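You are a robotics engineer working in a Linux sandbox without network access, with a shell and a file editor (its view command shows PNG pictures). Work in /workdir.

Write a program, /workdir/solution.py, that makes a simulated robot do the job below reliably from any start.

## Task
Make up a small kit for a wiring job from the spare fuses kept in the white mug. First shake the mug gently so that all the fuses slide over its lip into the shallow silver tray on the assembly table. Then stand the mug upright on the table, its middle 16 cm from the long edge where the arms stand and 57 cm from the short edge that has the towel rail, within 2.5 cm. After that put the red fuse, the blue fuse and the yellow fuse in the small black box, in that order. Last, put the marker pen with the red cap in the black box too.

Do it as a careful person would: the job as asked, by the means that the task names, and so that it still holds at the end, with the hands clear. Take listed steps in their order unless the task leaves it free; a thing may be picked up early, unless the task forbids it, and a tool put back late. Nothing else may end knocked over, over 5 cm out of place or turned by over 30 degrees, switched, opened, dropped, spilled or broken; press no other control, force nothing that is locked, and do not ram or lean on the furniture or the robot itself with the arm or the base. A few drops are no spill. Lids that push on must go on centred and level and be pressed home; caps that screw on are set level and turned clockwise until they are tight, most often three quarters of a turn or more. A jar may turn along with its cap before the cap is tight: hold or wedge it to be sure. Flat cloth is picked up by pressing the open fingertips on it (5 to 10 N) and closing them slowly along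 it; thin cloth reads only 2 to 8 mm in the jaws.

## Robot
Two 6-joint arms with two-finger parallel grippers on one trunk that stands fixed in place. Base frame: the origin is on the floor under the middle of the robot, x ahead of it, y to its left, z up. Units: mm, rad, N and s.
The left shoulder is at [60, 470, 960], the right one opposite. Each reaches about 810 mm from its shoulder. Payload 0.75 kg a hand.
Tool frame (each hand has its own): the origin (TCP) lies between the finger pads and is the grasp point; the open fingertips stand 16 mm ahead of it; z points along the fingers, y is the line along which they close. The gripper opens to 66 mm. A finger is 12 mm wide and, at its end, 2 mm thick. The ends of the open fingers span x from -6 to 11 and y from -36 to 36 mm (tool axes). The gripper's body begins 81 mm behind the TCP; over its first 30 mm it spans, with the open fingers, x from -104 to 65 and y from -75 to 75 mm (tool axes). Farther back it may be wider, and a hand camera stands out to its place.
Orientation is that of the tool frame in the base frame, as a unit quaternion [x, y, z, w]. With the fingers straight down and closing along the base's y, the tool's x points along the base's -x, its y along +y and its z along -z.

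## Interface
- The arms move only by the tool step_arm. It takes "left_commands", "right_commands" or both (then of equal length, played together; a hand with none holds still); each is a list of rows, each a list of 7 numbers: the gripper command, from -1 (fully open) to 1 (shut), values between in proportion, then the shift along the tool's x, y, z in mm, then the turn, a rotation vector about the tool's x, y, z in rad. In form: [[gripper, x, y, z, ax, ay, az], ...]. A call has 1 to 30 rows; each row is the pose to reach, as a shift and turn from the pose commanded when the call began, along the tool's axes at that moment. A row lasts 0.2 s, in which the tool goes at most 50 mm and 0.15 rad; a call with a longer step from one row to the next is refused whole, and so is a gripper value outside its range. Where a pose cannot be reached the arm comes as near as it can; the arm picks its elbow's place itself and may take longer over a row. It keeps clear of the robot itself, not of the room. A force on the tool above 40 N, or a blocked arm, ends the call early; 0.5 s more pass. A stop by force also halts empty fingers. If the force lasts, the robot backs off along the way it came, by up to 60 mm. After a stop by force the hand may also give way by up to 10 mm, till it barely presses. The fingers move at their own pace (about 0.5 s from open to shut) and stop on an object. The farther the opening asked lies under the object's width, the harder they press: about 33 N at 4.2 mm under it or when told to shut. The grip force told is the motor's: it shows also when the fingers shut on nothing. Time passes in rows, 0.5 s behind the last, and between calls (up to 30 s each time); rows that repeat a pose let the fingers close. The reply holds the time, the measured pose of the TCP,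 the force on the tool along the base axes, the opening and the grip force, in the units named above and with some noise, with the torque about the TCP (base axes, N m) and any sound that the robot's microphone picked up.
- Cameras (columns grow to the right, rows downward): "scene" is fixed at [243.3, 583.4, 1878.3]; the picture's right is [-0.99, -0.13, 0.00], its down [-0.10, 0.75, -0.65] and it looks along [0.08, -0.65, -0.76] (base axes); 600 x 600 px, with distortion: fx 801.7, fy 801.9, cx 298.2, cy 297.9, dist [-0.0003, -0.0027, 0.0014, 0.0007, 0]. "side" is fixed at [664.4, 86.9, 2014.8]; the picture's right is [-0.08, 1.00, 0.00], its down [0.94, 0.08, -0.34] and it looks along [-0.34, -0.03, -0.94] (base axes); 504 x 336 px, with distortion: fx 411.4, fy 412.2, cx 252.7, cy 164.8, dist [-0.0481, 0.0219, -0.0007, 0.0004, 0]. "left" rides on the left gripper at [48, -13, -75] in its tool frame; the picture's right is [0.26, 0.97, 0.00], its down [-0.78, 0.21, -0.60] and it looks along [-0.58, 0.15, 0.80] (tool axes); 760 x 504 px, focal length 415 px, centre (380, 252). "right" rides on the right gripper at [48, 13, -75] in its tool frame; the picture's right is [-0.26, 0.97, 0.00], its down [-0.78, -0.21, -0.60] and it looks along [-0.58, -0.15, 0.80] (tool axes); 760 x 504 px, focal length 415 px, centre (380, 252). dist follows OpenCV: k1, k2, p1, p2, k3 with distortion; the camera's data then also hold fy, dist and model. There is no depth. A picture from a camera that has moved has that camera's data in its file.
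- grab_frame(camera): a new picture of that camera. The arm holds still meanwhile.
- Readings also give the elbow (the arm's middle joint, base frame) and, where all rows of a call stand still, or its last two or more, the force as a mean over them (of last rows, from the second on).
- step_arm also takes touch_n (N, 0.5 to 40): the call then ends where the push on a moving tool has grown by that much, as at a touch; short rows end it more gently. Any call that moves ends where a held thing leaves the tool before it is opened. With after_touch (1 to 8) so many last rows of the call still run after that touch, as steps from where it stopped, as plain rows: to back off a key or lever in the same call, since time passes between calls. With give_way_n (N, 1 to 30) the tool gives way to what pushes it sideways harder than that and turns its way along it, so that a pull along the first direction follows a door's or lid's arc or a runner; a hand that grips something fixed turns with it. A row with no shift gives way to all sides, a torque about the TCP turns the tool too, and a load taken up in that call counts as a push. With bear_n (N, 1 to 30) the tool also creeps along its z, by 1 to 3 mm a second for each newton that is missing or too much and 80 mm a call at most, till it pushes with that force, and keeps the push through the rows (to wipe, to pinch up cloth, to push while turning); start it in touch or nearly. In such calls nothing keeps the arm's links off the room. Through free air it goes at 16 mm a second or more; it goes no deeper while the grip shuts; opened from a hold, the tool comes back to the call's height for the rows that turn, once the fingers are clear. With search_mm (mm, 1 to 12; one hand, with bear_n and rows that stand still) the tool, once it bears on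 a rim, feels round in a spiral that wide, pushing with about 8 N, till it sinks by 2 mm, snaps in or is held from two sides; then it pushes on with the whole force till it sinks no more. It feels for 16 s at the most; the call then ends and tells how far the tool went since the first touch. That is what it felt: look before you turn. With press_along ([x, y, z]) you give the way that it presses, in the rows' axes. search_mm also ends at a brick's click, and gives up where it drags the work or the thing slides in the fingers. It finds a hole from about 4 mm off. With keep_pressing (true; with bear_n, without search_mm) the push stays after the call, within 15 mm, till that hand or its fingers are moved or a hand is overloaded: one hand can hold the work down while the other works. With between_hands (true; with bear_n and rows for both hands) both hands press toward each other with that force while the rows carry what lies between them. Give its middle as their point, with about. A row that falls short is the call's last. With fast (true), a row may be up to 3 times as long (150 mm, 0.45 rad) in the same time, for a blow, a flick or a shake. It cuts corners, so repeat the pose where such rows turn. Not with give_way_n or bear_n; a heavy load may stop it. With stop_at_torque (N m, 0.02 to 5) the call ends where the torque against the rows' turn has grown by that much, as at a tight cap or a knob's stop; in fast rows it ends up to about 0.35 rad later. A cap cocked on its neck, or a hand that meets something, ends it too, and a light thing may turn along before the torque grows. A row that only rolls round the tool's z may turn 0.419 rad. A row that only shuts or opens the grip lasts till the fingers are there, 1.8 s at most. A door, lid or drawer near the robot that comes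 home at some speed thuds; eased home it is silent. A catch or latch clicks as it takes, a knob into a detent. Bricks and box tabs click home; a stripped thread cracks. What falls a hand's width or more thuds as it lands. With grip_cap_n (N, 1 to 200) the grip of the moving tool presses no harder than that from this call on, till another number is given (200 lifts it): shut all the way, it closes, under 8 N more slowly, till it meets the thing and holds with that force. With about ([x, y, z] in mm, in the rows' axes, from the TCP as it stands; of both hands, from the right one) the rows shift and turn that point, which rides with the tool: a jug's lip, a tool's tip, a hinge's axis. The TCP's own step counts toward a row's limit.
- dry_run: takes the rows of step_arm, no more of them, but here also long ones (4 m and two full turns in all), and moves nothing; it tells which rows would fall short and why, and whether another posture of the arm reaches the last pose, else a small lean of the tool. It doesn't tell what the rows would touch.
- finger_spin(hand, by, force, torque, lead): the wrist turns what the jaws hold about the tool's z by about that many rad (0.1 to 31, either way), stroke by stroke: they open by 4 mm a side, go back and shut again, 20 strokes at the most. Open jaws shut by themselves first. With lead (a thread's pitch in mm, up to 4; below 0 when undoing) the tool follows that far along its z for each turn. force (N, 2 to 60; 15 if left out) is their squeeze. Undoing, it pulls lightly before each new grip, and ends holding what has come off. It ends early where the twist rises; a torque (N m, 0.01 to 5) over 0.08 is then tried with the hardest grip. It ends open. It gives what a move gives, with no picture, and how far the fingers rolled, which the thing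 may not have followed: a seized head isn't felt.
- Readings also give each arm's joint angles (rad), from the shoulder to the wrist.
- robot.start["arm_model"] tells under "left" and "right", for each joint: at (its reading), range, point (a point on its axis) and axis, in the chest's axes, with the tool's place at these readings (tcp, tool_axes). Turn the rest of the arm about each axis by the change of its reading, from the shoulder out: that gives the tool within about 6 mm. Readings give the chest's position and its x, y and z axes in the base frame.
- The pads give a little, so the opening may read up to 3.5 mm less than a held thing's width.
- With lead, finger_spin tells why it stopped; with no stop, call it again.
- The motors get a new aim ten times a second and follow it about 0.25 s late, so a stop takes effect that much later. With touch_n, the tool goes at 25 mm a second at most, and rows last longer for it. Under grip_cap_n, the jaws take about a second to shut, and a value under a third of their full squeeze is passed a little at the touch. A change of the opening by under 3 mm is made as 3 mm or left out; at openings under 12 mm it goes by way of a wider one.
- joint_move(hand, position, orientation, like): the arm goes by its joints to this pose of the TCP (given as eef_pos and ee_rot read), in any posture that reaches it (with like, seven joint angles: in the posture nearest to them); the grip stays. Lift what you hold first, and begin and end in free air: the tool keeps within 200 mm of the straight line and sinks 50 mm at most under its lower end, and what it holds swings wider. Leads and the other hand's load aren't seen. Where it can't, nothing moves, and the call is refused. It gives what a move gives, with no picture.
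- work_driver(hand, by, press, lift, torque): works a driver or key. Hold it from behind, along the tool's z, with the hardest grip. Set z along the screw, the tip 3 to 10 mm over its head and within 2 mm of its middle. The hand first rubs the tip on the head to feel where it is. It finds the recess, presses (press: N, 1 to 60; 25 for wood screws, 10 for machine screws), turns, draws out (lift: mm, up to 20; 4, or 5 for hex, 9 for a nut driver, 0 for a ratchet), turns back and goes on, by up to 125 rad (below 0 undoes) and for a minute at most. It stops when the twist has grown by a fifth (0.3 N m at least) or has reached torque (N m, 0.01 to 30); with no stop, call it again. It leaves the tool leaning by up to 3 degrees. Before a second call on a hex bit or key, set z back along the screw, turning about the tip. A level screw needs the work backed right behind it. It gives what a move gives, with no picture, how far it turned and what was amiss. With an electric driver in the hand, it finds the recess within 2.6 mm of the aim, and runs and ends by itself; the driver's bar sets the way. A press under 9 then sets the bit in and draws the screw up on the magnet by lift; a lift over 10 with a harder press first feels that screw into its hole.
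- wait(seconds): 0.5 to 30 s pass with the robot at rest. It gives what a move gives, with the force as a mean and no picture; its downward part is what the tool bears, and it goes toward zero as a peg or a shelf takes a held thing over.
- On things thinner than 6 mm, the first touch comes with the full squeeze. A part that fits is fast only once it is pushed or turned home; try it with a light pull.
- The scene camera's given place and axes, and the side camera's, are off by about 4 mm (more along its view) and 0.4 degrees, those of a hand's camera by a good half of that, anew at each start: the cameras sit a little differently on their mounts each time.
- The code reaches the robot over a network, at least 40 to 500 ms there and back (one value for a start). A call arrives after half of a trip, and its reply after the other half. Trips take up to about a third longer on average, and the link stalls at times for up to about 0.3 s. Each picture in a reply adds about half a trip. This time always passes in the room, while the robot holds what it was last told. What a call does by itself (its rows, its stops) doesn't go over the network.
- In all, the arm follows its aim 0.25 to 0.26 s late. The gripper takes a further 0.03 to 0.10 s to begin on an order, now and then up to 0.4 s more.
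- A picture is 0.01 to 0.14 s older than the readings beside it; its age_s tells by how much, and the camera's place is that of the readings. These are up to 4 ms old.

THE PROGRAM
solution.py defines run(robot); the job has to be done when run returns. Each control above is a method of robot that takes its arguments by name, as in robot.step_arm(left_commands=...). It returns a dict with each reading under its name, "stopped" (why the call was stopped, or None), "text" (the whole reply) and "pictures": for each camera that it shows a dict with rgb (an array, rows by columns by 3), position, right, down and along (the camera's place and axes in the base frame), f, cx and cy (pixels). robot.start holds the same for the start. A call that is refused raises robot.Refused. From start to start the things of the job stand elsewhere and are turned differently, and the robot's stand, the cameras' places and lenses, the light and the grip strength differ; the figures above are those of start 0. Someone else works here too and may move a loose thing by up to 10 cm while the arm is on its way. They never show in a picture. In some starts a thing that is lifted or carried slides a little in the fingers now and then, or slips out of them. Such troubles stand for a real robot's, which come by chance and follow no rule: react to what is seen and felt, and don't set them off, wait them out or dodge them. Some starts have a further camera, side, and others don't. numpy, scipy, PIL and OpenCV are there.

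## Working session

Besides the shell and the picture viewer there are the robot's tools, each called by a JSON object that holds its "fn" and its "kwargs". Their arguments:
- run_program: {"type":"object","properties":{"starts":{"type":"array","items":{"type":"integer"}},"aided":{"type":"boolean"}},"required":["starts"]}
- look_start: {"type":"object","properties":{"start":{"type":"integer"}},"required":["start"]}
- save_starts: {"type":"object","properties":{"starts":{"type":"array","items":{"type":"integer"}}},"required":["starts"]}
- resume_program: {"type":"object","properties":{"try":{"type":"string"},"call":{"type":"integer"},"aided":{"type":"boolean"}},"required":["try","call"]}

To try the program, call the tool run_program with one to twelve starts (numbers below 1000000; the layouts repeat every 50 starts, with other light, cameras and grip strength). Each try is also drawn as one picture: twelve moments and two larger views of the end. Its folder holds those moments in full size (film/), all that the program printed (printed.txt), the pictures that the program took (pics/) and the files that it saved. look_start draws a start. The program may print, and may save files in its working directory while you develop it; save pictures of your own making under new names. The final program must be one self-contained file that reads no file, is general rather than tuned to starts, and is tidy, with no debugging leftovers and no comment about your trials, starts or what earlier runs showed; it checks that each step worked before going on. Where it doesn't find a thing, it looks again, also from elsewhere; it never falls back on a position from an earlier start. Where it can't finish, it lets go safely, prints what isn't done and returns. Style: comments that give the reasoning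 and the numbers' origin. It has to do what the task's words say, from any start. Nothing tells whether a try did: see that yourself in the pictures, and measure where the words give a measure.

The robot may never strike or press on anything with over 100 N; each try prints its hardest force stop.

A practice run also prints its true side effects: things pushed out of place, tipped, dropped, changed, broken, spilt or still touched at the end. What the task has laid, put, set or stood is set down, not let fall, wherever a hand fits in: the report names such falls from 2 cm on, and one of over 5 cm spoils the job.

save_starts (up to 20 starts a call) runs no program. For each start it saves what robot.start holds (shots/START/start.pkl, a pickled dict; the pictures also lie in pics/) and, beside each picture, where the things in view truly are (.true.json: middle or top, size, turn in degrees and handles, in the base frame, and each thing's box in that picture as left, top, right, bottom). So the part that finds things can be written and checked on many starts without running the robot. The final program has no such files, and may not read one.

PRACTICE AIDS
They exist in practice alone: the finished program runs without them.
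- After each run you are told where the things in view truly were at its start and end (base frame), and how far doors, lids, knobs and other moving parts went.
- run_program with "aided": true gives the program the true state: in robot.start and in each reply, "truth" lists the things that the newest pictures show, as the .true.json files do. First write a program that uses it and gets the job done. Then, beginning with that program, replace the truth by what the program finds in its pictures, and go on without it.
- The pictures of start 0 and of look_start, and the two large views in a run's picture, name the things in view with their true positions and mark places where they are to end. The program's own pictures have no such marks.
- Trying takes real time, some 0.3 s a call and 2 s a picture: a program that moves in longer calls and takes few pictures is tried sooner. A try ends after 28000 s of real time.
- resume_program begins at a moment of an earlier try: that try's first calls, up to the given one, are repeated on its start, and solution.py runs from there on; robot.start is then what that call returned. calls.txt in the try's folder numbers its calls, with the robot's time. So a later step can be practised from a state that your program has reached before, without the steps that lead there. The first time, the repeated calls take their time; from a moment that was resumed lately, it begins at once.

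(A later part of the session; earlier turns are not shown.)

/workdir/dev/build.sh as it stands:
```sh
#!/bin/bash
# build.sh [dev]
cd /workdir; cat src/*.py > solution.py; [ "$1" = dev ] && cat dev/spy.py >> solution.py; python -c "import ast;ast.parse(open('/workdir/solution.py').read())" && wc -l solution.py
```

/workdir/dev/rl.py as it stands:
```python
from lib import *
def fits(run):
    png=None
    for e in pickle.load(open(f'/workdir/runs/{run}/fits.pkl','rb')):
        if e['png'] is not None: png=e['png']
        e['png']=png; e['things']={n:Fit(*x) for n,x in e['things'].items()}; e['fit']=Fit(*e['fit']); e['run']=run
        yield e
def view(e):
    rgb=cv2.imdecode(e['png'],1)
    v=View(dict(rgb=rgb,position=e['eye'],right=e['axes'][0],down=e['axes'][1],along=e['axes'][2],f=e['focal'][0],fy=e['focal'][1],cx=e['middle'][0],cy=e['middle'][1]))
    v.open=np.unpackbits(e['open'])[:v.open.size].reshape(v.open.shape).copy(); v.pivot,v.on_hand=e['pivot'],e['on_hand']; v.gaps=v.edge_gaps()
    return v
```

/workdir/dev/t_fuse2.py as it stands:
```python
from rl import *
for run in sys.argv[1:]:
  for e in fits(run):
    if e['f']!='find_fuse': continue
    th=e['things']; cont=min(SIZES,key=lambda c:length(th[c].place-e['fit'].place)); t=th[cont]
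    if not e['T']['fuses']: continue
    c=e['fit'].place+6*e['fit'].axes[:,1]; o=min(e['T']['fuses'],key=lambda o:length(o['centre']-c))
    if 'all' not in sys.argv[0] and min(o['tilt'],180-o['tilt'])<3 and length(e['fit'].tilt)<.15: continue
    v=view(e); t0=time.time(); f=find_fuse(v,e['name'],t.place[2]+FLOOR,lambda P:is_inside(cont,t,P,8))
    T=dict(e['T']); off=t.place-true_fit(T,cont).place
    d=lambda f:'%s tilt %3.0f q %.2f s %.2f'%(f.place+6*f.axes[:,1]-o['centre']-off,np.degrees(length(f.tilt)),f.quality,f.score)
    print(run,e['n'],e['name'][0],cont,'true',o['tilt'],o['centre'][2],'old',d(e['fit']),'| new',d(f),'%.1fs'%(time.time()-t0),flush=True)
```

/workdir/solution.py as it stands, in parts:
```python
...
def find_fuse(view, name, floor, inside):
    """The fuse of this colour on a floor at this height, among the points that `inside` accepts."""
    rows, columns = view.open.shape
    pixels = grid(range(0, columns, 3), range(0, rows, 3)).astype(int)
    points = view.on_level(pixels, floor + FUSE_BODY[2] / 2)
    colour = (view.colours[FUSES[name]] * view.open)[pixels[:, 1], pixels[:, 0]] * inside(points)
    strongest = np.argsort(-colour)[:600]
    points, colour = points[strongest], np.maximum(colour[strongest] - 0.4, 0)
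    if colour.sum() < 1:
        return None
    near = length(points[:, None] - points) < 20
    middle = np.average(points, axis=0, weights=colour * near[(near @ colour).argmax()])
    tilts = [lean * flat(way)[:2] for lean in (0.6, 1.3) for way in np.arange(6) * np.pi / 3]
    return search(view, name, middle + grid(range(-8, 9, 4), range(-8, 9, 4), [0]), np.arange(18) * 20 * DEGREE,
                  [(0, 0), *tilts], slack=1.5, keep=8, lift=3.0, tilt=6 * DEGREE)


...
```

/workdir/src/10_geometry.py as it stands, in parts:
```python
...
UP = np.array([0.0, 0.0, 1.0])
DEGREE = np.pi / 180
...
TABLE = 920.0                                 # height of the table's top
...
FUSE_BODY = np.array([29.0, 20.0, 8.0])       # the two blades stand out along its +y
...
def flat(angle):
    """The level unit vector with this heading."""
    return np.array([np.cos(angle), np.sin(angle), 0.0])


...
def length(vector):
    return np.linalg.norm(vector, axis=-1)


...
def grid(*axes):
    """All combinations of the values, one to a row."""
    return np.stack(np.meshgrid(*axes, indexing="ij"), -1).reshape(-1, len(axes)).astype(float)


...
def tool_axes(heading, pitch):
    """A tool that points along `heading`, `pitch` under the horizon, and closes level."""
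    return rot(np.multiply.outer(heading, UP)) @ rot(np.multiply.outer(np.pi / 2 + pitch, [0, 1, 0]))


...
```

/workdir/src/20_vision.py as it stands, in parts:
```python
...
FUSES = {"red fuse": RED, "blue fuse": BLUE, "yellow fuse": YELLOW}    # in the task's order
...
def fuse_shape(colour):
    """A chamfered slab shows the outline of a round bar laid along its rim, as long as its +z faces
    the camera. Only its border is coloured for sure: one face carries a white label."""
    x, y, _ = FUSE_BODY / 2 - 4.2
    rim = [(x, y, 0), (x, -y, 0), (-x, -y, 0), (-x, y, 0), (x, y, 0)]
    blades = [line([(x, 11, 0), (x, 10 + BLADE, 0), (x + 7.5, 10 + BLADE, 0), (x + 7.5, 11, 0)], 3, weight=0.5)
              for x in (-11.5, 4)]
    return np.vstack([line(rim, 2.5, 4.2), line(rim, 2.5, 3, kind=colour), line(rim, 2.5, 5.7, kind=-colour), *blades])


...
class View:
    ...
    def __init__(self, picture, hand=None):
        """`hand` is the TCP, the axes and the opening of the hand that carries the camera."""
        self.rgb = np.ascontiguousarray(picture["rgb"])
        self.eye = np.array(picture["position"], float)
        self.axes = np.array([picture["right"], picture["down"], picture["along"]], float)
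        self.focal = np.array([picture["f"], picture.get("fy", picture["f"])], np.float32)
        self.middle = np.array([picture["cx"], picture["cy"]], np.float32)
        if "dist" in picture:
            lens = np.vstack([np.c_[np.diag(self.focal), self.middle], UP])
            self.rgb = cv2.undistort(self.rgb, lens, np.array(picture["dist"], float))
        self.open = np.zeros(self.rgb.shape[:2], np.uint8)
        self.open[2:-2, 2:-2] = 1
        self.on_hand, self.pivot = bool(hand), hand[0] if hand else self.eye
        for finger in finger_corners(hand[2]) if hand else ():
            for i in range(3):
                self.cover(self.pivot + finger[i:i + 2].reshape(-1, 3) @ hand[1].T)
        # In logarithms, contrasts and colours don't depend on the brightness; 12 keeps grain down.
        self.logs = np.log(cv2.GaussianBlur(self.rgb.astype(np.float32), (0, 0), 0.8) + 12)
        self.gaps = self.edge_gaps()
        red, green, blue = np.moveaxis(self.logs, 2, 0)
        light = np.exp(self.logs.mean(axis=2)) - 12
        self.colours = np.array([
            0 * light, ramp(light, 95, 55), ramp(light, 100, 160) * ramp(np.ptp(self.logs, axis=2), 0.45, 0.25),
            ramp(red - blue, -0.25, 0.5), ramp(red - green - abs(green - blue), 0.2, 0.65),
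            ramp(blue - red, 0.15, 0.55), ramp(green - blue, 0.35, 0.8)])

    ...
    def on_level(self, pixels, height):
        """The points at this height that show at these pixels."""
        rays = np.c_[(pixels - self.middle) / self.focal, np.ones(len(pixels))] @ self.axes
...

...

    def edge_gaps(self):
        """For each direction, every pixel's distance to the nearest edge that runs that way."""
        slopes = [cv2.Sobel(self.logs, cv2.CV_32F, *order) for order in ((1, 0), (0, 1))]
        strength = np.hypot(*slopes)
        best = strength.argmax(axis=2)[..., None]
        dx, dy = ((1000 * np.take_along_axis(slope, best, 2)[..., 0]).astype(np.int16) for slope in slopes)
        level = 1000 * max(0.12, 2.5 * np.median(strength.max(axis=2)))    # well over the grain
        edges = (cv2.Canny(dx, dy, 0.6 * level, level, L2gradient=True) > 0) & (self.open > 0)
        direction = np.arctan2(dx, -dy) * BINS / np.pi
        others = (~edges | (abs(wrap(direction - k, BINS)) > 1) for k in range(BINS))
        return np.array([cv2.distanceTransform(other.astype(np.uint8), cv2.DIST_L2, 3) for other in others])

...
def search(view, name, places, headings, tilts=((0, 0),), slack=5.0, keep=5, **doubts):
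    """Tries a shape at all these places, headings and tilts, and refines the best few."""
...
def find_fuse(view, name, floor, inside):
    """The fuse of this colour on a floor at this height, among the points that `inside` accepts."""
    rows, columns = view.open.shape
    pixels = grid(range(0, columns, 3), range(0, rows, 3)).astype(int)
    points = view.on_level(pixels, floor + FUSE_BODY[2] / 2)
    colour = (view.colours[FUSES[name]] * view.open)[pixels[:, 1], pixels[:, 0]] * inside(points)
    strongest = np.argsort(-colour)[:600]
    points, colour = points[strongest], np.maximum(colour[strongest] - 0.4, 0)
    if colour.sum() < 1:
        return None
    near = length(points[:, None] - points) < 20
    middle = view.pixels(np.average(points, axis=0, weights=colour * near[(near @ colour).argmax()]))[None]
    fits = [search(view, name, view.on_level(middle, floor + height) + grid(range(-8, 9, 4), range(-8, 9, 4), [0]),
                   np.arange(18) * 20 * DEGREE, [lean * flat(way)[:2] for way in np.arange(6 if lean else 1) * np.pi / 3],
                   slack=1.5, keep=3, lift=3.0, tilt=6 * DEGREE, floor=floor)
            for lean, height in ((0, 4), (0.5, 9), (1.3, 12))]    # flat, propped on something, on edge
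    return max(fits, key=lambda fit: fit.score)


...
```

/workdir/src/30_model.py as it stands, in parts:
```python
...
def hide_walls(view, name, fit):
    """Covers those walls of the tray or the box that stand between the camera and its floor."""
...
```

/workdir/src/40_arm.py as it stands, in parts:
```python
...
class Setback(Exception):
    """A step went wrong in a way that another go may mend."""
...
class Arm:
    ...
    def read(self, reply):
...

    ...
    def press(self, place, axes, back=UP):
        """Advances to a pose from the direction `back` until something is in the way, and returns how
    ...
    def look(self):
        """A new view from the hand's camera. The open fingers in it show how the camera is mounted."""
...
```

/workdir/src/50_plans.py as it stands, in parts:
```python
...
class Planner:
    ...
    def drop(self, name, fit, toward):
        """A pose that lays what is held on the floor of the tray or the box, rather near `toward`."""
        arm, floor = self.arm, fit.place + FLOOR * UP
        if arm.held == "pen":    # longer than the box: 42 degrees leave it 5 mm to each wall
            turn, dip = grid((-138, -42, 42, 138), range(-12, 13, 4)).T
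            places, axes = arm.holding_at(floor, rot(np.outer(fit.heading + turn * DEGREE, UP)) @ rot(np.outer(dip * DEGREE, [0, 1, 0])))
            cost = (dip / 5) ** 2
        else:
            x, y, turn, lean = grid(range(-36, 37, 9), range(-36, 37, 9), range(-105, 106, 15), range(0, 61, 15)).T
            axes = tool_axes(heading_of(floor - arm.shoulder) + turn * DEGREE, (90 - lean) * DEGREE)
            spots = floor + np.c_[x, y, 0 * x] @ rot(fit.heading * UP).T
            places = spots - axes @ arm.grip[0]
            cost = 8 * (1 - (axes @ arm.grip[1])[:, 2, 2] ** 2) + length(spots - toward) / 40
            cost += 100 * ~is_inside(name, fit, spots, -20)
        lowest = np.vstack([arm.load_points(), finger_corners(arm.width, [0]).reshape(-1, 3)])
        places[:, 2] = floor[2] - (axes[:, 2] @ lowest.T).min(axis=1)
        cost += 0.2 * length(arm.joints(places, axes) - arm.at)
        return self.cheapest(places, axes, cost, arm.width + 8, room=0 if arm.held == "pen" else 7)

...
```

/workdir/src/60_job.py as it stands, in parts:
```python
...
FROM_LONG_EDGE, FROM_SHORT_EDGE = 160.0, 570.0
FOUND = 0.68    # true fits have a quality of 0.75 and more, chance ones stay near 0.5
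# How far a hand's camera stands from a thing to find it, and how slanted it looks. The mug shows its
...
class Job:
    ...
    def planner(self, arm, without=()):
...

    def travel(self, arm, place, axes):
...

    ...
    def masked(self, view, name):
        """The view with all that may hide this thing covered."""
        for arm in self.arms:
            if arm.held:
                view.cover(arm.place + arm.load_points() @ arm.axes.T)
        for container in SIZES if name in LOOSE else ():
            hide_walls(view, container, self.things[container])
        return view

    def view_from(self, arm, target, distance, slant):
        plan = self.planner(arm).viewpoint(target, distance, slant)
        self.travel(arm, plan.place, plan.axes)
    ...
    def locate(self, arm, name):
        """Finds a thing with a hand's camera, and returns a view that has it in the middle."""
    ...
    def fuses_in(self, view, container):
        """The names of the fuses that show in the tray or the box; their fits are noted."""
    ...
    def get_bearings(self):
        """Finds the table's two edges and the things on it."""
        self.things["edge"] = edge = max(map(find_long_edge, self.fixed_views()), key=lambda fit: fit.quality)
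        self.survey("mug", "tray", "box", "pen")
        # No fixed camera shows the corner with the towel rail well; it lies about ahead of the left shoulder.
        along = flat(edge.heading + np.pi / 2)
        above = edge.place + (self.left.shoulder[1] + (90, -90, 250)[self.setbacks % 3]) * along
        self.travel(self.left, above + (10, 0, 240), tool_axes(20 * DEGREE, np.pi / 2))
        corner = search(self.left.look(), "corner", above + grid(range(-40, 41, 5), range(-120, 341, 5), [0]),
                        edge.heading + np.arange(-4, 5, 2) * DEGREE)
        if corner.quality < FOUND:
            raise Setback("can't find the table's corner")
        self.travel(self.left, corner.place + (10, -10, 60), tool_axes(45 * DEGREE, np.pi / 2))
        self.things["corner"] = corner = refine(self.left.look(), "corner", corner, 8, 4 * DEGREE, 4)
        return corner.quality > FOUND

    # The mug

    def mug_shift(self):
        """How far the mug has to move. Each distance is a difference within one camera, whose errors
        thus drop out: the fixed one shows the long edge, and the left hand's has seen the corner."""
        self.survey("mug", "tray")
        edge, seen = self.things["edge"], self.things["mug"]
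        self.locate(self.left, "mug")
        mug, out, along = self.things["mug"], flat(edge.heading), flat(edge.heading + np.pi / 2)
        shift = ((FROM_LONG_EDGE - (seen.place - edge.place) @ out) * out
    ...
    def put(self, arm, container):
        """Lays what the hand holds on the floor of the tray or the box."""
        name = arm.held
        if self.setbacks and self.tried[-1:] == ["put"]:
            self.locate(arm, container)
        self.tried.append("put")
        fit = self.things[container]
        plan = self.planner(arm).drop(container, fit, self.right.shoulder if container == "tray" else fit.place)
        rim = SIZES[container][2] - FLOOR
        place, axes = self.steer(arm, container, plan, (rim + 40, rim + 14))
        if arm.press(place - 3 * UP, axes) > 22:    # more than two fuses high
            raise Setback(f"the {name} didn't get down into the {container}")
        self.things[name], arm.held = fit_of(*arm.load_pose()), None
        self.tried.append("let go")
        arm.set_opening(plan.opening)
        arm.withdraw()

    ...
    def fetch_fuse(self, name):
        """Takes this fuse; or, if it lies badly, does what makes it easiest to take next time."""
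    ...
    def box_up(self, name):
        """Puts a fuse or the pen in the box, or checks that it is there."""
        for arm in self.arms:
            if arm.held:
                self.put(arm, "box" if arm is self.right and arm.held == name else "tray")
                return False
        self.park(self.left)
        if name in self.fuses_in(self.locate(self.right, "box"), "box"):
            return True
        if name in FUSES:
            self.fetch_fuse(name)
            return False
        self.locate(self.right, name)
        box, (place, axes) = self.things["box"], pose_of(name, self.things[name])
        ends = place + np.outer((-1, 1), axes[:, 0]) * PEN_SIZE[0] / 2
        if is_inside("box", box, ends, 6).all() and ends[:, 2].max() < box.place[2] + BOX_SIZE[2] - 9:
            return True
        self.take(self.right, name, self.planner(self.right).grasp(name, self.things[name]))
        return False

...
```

View /workdir/v/a.png

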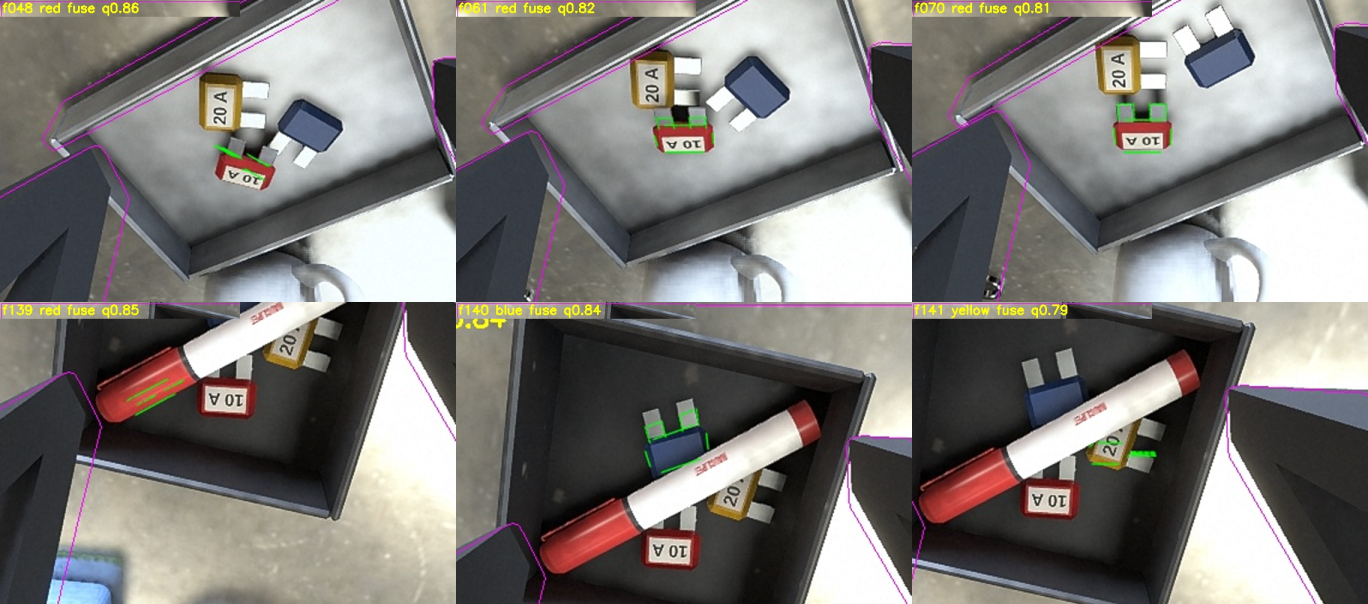

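View /workdir/v/b.png

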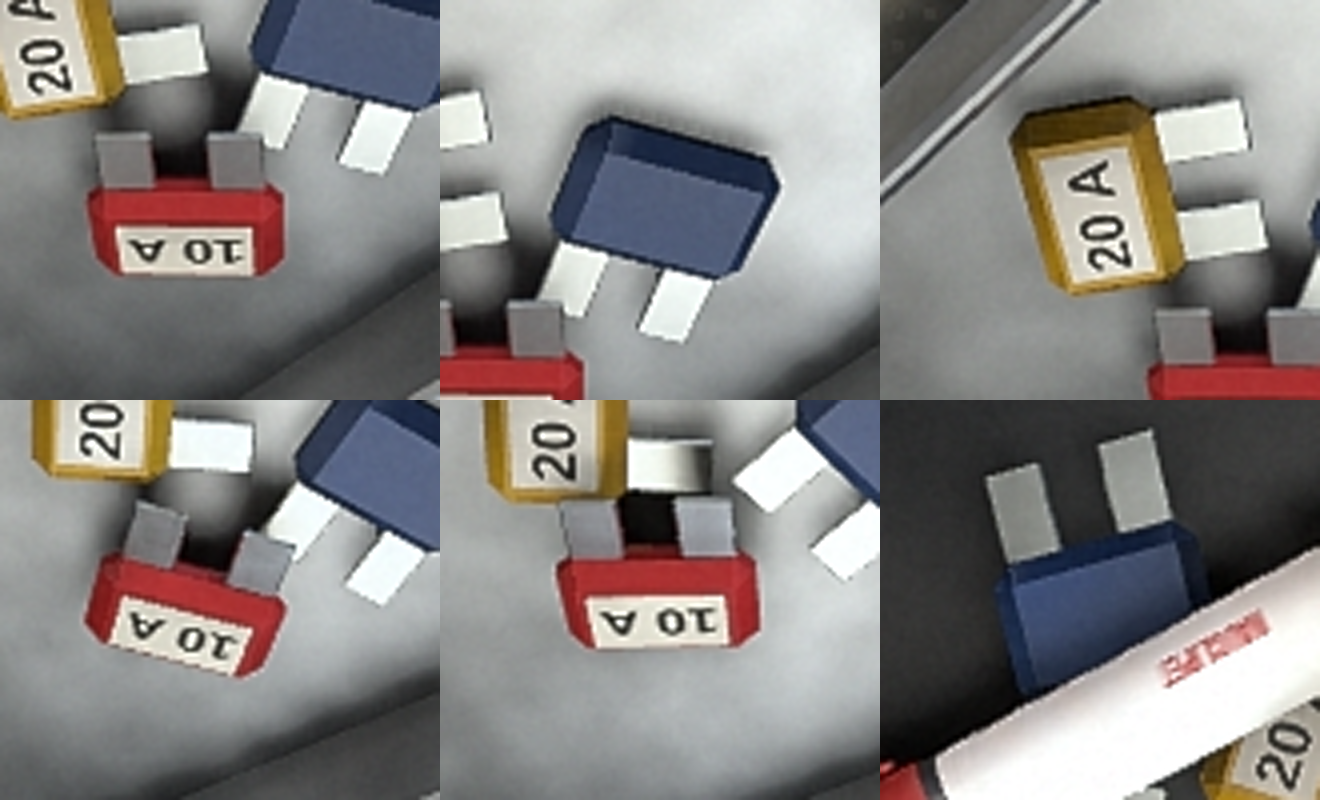

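```bash
cd /workdir && python - <<'EOF'
def sub(path, old, new):
    s=open(path).read(); assert s.count(old)==1,(path,old[:60],s.count(old)); open(path,'w').write(s.replace(old,new))
V='src/20_vision.py'
sub(V,'''    def edge_gaps(self):''','''    def paint_over(self, colour, place):
        """A fuse's body is convex, so its white label can be filled in from its coloured border."""
        _, patches = cv2.connectedComponents((self.colours[colour] * self.open > 0.6).astype(np.uint8))
        pixels = np.argwhere(patches)[:, ::-1]
        pixels = pixels[length(self.on_level(pixels, place[2]) - place) < 28]
        if len(pixels):
            patch = patches[pixels[:, 1], pixels[:, 0]]
            cv2.fillConvexPoly(self.colours[colour], cv2.convexHull(pixels[patch == np.bincount(patch).argmax()]), 1)

    def edge_gaps(self):''')
sub(V,'''    middle = view.pixels(np.average(points, axis=0, weights=colour * near[(near @ colour).argmax()]))[None]
    fits = [search(view, name, view.on_level(middle, floor + height) + grid(range(-8, 9, 4), range(-8, 9, 4), [0]),
''','''    middle = np.average(points, axis=0, weights=colour * near[(near @ colour).argmax()])
    view.paint_over(FUSES[name], middle)
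    fits = [search(view, name, view.on_level(view.pixels(middle[None]), floor + height) + grid(range(-8, 9, 4), range(-8, 9, 4), [0]),
''')
sub(V,'''the camera. Only its border is coloured for sure: one face carries a white label."""''','''the camera."""''')
sub('src/60_job.py','''            hide_walls(view, container, self.things[container])
        return view
''','''            hide_walls(view, container, self.things[container])
        if name in FUSES:
            view.paint_over(FUSES[name], self.things[name].place)
        return view
''')
EOF
export OMP_NUM_THREADS=1 OPENBLAS_NUM_THREADS=1; cd dev && (python t_fuse2.py 014_start2 > /tmp/a.txt &  python t_fuse.py "range(4)" 011_start0 011_start1 011_start17 011_start2 011_start34 011_start4 011_start5 011_start6 009_start3 > /tmp/b.txt; wait); cat /tmp/a.txt; grep -v -E 'tilt [0-8]/(0|180) ' /tmp/b.txt | grep -B1 '^  ' | cut -c1-150; grep -c '^  ' /tmp/b.txt
```

```text
014_start2 26 r tray true 16 933.0 old [  8.6   5.2 -12.3] tilt  54 q 0.87 s 0.80 | new [ 2.3 -0.7  1.1] tilt  18 q 0.93 s 0.91 0.9s
014_start2 35 r tray true 16 933.0 old [  5.1   6.5 -10.2] tilt  62 q 0.86 s 0.80 | new [ 1.7 -0.2  1. ] tilt  20 q 0.93 s 0.90 1.0s
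014_start2 41 r tray true 16 933.0 old [ 6.3  1.9 -7.1] tilt  56 q 0.86 s 0.81 | new [ 3.6  0.4 -2.3] tilt  15 q 0.93 s 0.91 1.2s
014_start2 48 r tray true 17 933.0 old [ 4.   4.3 -8.1] tilt  62 q 0.86 s 0.81 | new [ 1.8  2.1 -2.5] tilt  18 q 0.92 s 0.90 1.3s
014_start2 54 r tray true 17 933.0 old [ 3.6  4.  -7.9] tilt  63 q 0.86 s 0.81 | new [-0.1 -0.7  1.9] tilt  19 q 0.92 s 0.90 0.9s
014_start2 61 r tray true 19 933.0 old [ 2.2  3.1 -0.6] tilt  30 q 0.82 s 0.78 | new [0.4 0.1 0.9] tilt  20 q 0.94 s 0.91 0.8s
014_start2 70 r tray true 15 932.0 old [ 2.7  2.2 -2.6] tilt   9 q 0.81 s 0.80 | new [ 2.   1.2 -2.7] tilt  15 q 0.94 s 0.92 0.8s
014_start2 139 r box true 0 928.0 old [ 11.2 -36.5   5. ] tilt  85 q 0.85 s 0.79 | new [ -1.  -44.7  12.4] tilt  88 q 0.81 s 0.76 0.8s
014_start2 140 b box true 180 928.0 old [-0.2  1.2  5.6] tilt  54 q 0.84 s 0.79 | new [-0.7  1.9 11.1] tilt  58 q 0.88 s 0.84 0.8s
014_start2 141 y box true 0 928.0 old [ 9.7 -0.5  1. ] tilt  94 q 0.79 s 0.73 | new [ 11.3 -12.6   8.4] tilt  73 q 0.80 s 0.75 0.8s
start4 24 tray_far err [-3.5  3.4 -0.7] yaw   0.5 tilt [ 1.7 -0. ] q 0.91 seen 0.73 s 0.77
     r [ 5.4  4.3 -4.8] yaw -0 tilt 7/168 q 0.91 seen 1.00 s 0.90 z 932.0
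     b [ 6.4  3.5 -5.5] yaw -0 tilt 11/15 q 0.89 seen 1.00 s 0.88 z 932.0
start4 25 fuse_hover 
     r [-3.   2.8  1.9] yaw 1 tilt 10/168 q 0.95 seen 0.95 s 0.89 z 932.0
     b [-10.5   2.5   0.5] yaw -25 tilt 31/15 q 0.88 seen 1.00 s 0.84 z 932.0
     y [-4.3 13.6  5.3] yaw 9 tilt 43/180 q 1.00 seen 0.59 s 0.71 z 928.0
start4 32 tray_far err [-3.   4.3 -0.8] yaw   0.7 tilt [1.6 0.1] q 0.90 seen 0.73 s 0.76
     b [ 3.1  1.6 -0.5] yaw 1 tilt 10/0 q 0.91 seen 1.00 s 0.90 z 928.0
start4 33 fuse_hover 
     b [-1.  15.   3.9] yaw 1 tilt 34/0 q 0.71 seen 1.00 s 0.67 z 928.0
--
start4 37 fuse_hover 
     b [-0.4 18.5  1.7] yaw 0 tilt 27/0 q 0.79 seen 1.00 s 0.76 z 928.0
     y [-3.6 -1.9  4.3] yaw 27 tilt 31/180 q 0.82 seen 0.98 s 0.77 z 928.0
start4 40 tray_far err [-3.5  5.8  0.8] yaw   0.3 tilt [1.1 0.1] q 0.90 seen 0.73 s 0.76
     b [1.3 0.8 0.5] yaw 2 tilt 9/0 q 0.91 seen 1.00 s 0.90 z 928.0
--
start4 47 tray_far err [-3.5  6.8  1.3] yaw   0.2 tilt [0.7 0.1] q 0.89 seen 0.74 s 0.76
     b [ 2.2  0.4 -0.8] yaw 2 tilt 13/0 q 0.92 seen 1.00 s 0.90 z 928.0
start4 48 fuse_hover 
     b [-1.5 10.2  4.8] yaw 2 tilt 37/0 q 0.74 seen 1.00 s 0.70 z 928.0
start6 24 tray_far err [ 2.7  9.3 -4.1] yaw  -2.3 tilt [-1.  -3.3] q 0.92 seen 0.76 s 0.78
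     r [ 2.7  0.5 -4.1] yaw 0 tilt 17/159 q 0.96 seen 1.00 s 0.94 z 933.0
     y [ 1.2 -0.8  1.4] yaw 1 tilt 9/0 q 0.95 seen 1.00 s 0.94 z 928.0
start6 25 fuse_hover 
     r [ 2.6  8.3 -1. ] yaw -1 tilt 19/159 q 0.98 seen 1.00 s 0.96 z 933.0
--
start6 33 fuse_hover 
     r [-1.1  7.5  6.7] yaw 2 tilt 75/180 q 0.98 seen 0.27 s 0.51 z 928.0
--
start6 37 fuse_hover 
     r [10.5  3.  10.3] yaw 45 tilt 80/180 q 0.96 seen 0.47 s 0.61 z 928.0
--
start3 23 tray_far err [ 4.4 -7.9 -7.7] yaw  -0.4 tilt [-3.3 -0.8] q 0.91 seen 0.83 s 0.81
     y [-12.2   5.4   8.5] yaw 37 tilt 67/0 q 0.67 seen 1.00 s 0.62 z 928.0
start3 24 fuse_hover 
     y [-12.  -10.   13.5] yaw 27 tilt 79/0 q 0.68 seen 1.00 s 0.63 z 928.0
--
start3 42 fuse_hover 
     y [ 3.  -8.2 -1.2] yaw -2 tilt 9/0 q 0.96 seen 1.00 s 0.95 z 928.0
--
start3 52 fuse_hover 
     y [ 2.6 -8.  -1.1] yaw -2 tilt 10/0 q 0.96 seen 1.00 s 0.95 z 928.0
--
start3 57 fuse_hover 
     y [ 2.9 -7.8 -1.4] yaw -0 tilt 9/0 q 0.97 seen 1.00 s 0.96 z 928.0
75
```

```bash
cd /workdir/dev && export OMP_NUM_THREADS=1 OPENBLAS_NUM_THREADS=1 && python t_fuse.py "range(8)" 011_start4 | cut -c1-120
```

```text
start4 24 tray_far err [-3.3  3.4 -0.8] yaw   0.5 tilt [1.8 0. ] q 0.91 seen 0.73 s 0.77
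     r [ 5.6  4.3 -5.1] yaw -1 tilt 9/168 q 0.91 seen 1.00 s 0.90 z 932.0
     b [ 6.5  3.5 -5.5] yaw -0 tilt 11/15 q 0.89 seen 1.00 s 0.88 z 932.0
     y [1.4 0.9 1. ] yaw 1 tilt 1/180 q 0.97 seen 1.00 s 0.96 z 928.0
start4 25 fuse_hover 
     r [-2.8  2.8  1.8] yaw 1 tilt 10/168 q 0.95 seen 0.95 s 0.89 z 932.0
     b [-9.7  2.3 -0. ] yaw -25 tilt 31/15 q 0.88 seen 1.00 s 0.84 z 932.0
     y [-4.2 13.7  5.5] yaw 9 tilt 44/180 q 1.00 seen 0.59 s 0.71 z 928.0
start4 32 tray_far err [-3.   4.1  0.9] yaw   0.7 tilt [1.3 0.3] q 0.92 seen 0.71 s 0.76
     b [2.4 1.8 0.4] yaw 2 tilt 10/0 q 0.91 seen 1.00 s 0.90 z 928.0
     y [1.3 1.2 0.4] yaw 1 tilt 2/180 q 0.97 seen 1.00 s 0.97 z 928.0
start4 33 fuse_hover 
     b [-0.5 13.   5.4] yaw 1 tilt 34/0 q 0.71 seen 1.00 s 0.68 z 928.0
     y [-1.6 12.6  0.2] yaw 5 tilt 4/180 q 0.86 seen 0.76 s 0.75 z 928.0
start4 36 tray_far err [-3.3  5.2 -4.6] yaw   1.2 tilt [ 2.1 -0.8] q 0.90 seen 0.71 s 0.75
     b [ 3.1  0.1 -1.4] yaw 1 tilt 7/0 q 0.95 seen 1.00 s 0.94 z 928.0
     y [-1.9 -2.   5.1] yaw 2 tilt 4/180 q 0.97 seen 1.00 s 0.97 z 928.0
start4 37 fuse_hover 
     b [-0.4 18.5  1.8] yaw 0 tilt 27/0 q 0.79 seen 1.00 s 0.76 z 928.0
     y [-2.1 15.5 -1.5] yaw -4 tilt 6/180 q 0.86 seen 0.80 s 0.76 z 928.0
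start4 40 tray_far err [-4.1  6.4  0.5] yaw   0.3 tilt [ 0.9 -0.2] q 0.90 seen 0.73 s 0.76
     b [ 1.3  0.8 -0. ] yaw 2 tilt 8/0 q 0.92 seen 1.00 s 0.91 z 928.0
     y [-0.6 -0.7  3. ] yaw 2 tilt 4/180 q 0.95 seen 1.00 s 0.94 z 928.0
start4 41 fuse_hover 
     b [2.2 5.4 0.7] yaw 3 tilt 4/0 q 0.97 seen 0.80 s 0.85 z 928.0
     y [0.2 6.  0.9] yaw -0 tilt 2/180 q 0.97 seen 1.00 s 0.97 z 928.0
start4 47 tray_far err [-3.3  6.7  2. ] yaw   0.1 tilt [0.6 0.2] q 0.90 seen 0.74 s 0.76
     b [ 1.8  0.7 -0.6] yaw 0 tilt 11/0 q 0.91 seen 1.00 s 0.90 z 928.0
start4 48 fuse_hover 
     b [-1.6 10.   5.1] yaw 2 tilt 37/0 q 0.74 seen 1.00 s 0.71 z 928.0
0.8
```

View /workdir/v/a.png

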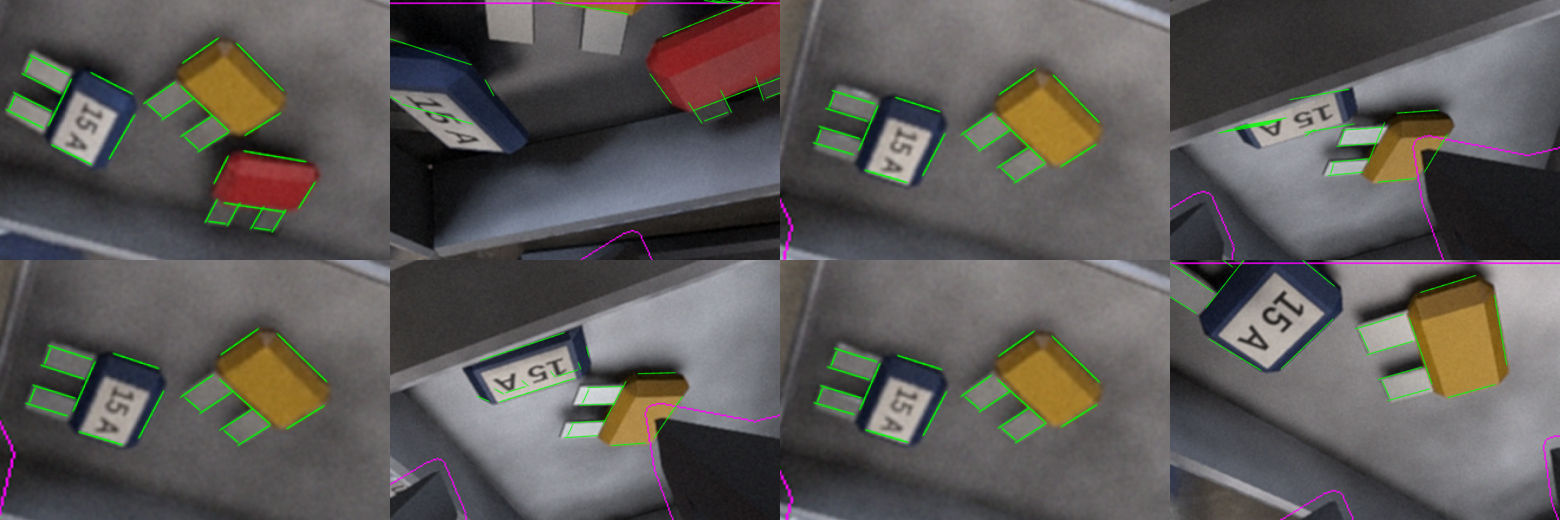

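```bash
cd /workdir && python - <<'EOF'
def sub(path, old, new):
    s=open(path).read(); assert s.count(old)==1,(path,old[:60],s.count(old)); open(path,'w').write(s.replace(old,new))
J='src/60_job.py'
sub(J,"FOUND = 0.68    # true fits have a quality of 0.75 and more, chance ones stay near 0.5","FOUND = 0.64    # true fits have a quality of 0.7 and more, chance ones stay near 0.5")
s=open(J).read()
a=s.index("        along = flat(edge.heading + np.pi / 2)\n        above"); b=s.index("    # The mug\n")
s=s[:a]+'''        # It is found from above, and measured from so near that the hand's tilt error hardly counts.
        place = edge.place + (self.left.shoulder[1] + (100, -80, 260)[self.setbacks % 3]) * flat(edge.heading + np.pi / 2)
        for height, heading, span in ((240, 20, range(-120, 341, 5)), (60, 45, range(-40, 41, 5))):
            self.travel(self.left, place + (10, -10, height), tool_axes(heading * DEGREE, np.pi / 2))
            corner = search(self.left.look(), "corner", place + grid(range(-40, 41, 5), span, [0]),
                            edge.heading + np.arange(-6, 7, 2) * DEGREE, tilt=1.5 * DEGREE)
            if corner.quality < FOUND:
                raise Setback("can't find the table's corner")
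            self.things["corner"], place = corner, np.r_[corner.place[:2], TABLE]
        return True

'''+s[b:]
open(J,'w').write(s)
sub(J,'''plan = self.planner(arm).drop(container, fit,''','''plan = self.planner(arm, FUSES if name == "pen" else ()).drop(container, fit,''')
sub(J,'''if arm.press(place - 3 * UP, axes) > 22:''','''if arm.press(place, axes) > 19:''')
sub(J,'''        if name in self.fuses_in(self.locate(self.right, "box"), "box"):
            return True
        if name in FUSES:
            self.fetch_fuse(name)
            return False
''','''        view = self.locate(self.right, "box")
        if name in FUSES:
            if name in self.fuses_in(view, "box") and self.tried:
                return True
            self.fetch_fuse(name)
            return False
''')
sub('src/50_plans.py','''            cost = (dip / 5) ** 2
''','''            cost, floor = (dip / 5) ** 2, floor + FUSE_BODY[2] * UP    # it comes to lie on the fuses
''')
EOF
dev/build.sh dev
```

```text
1352 solution.py
```

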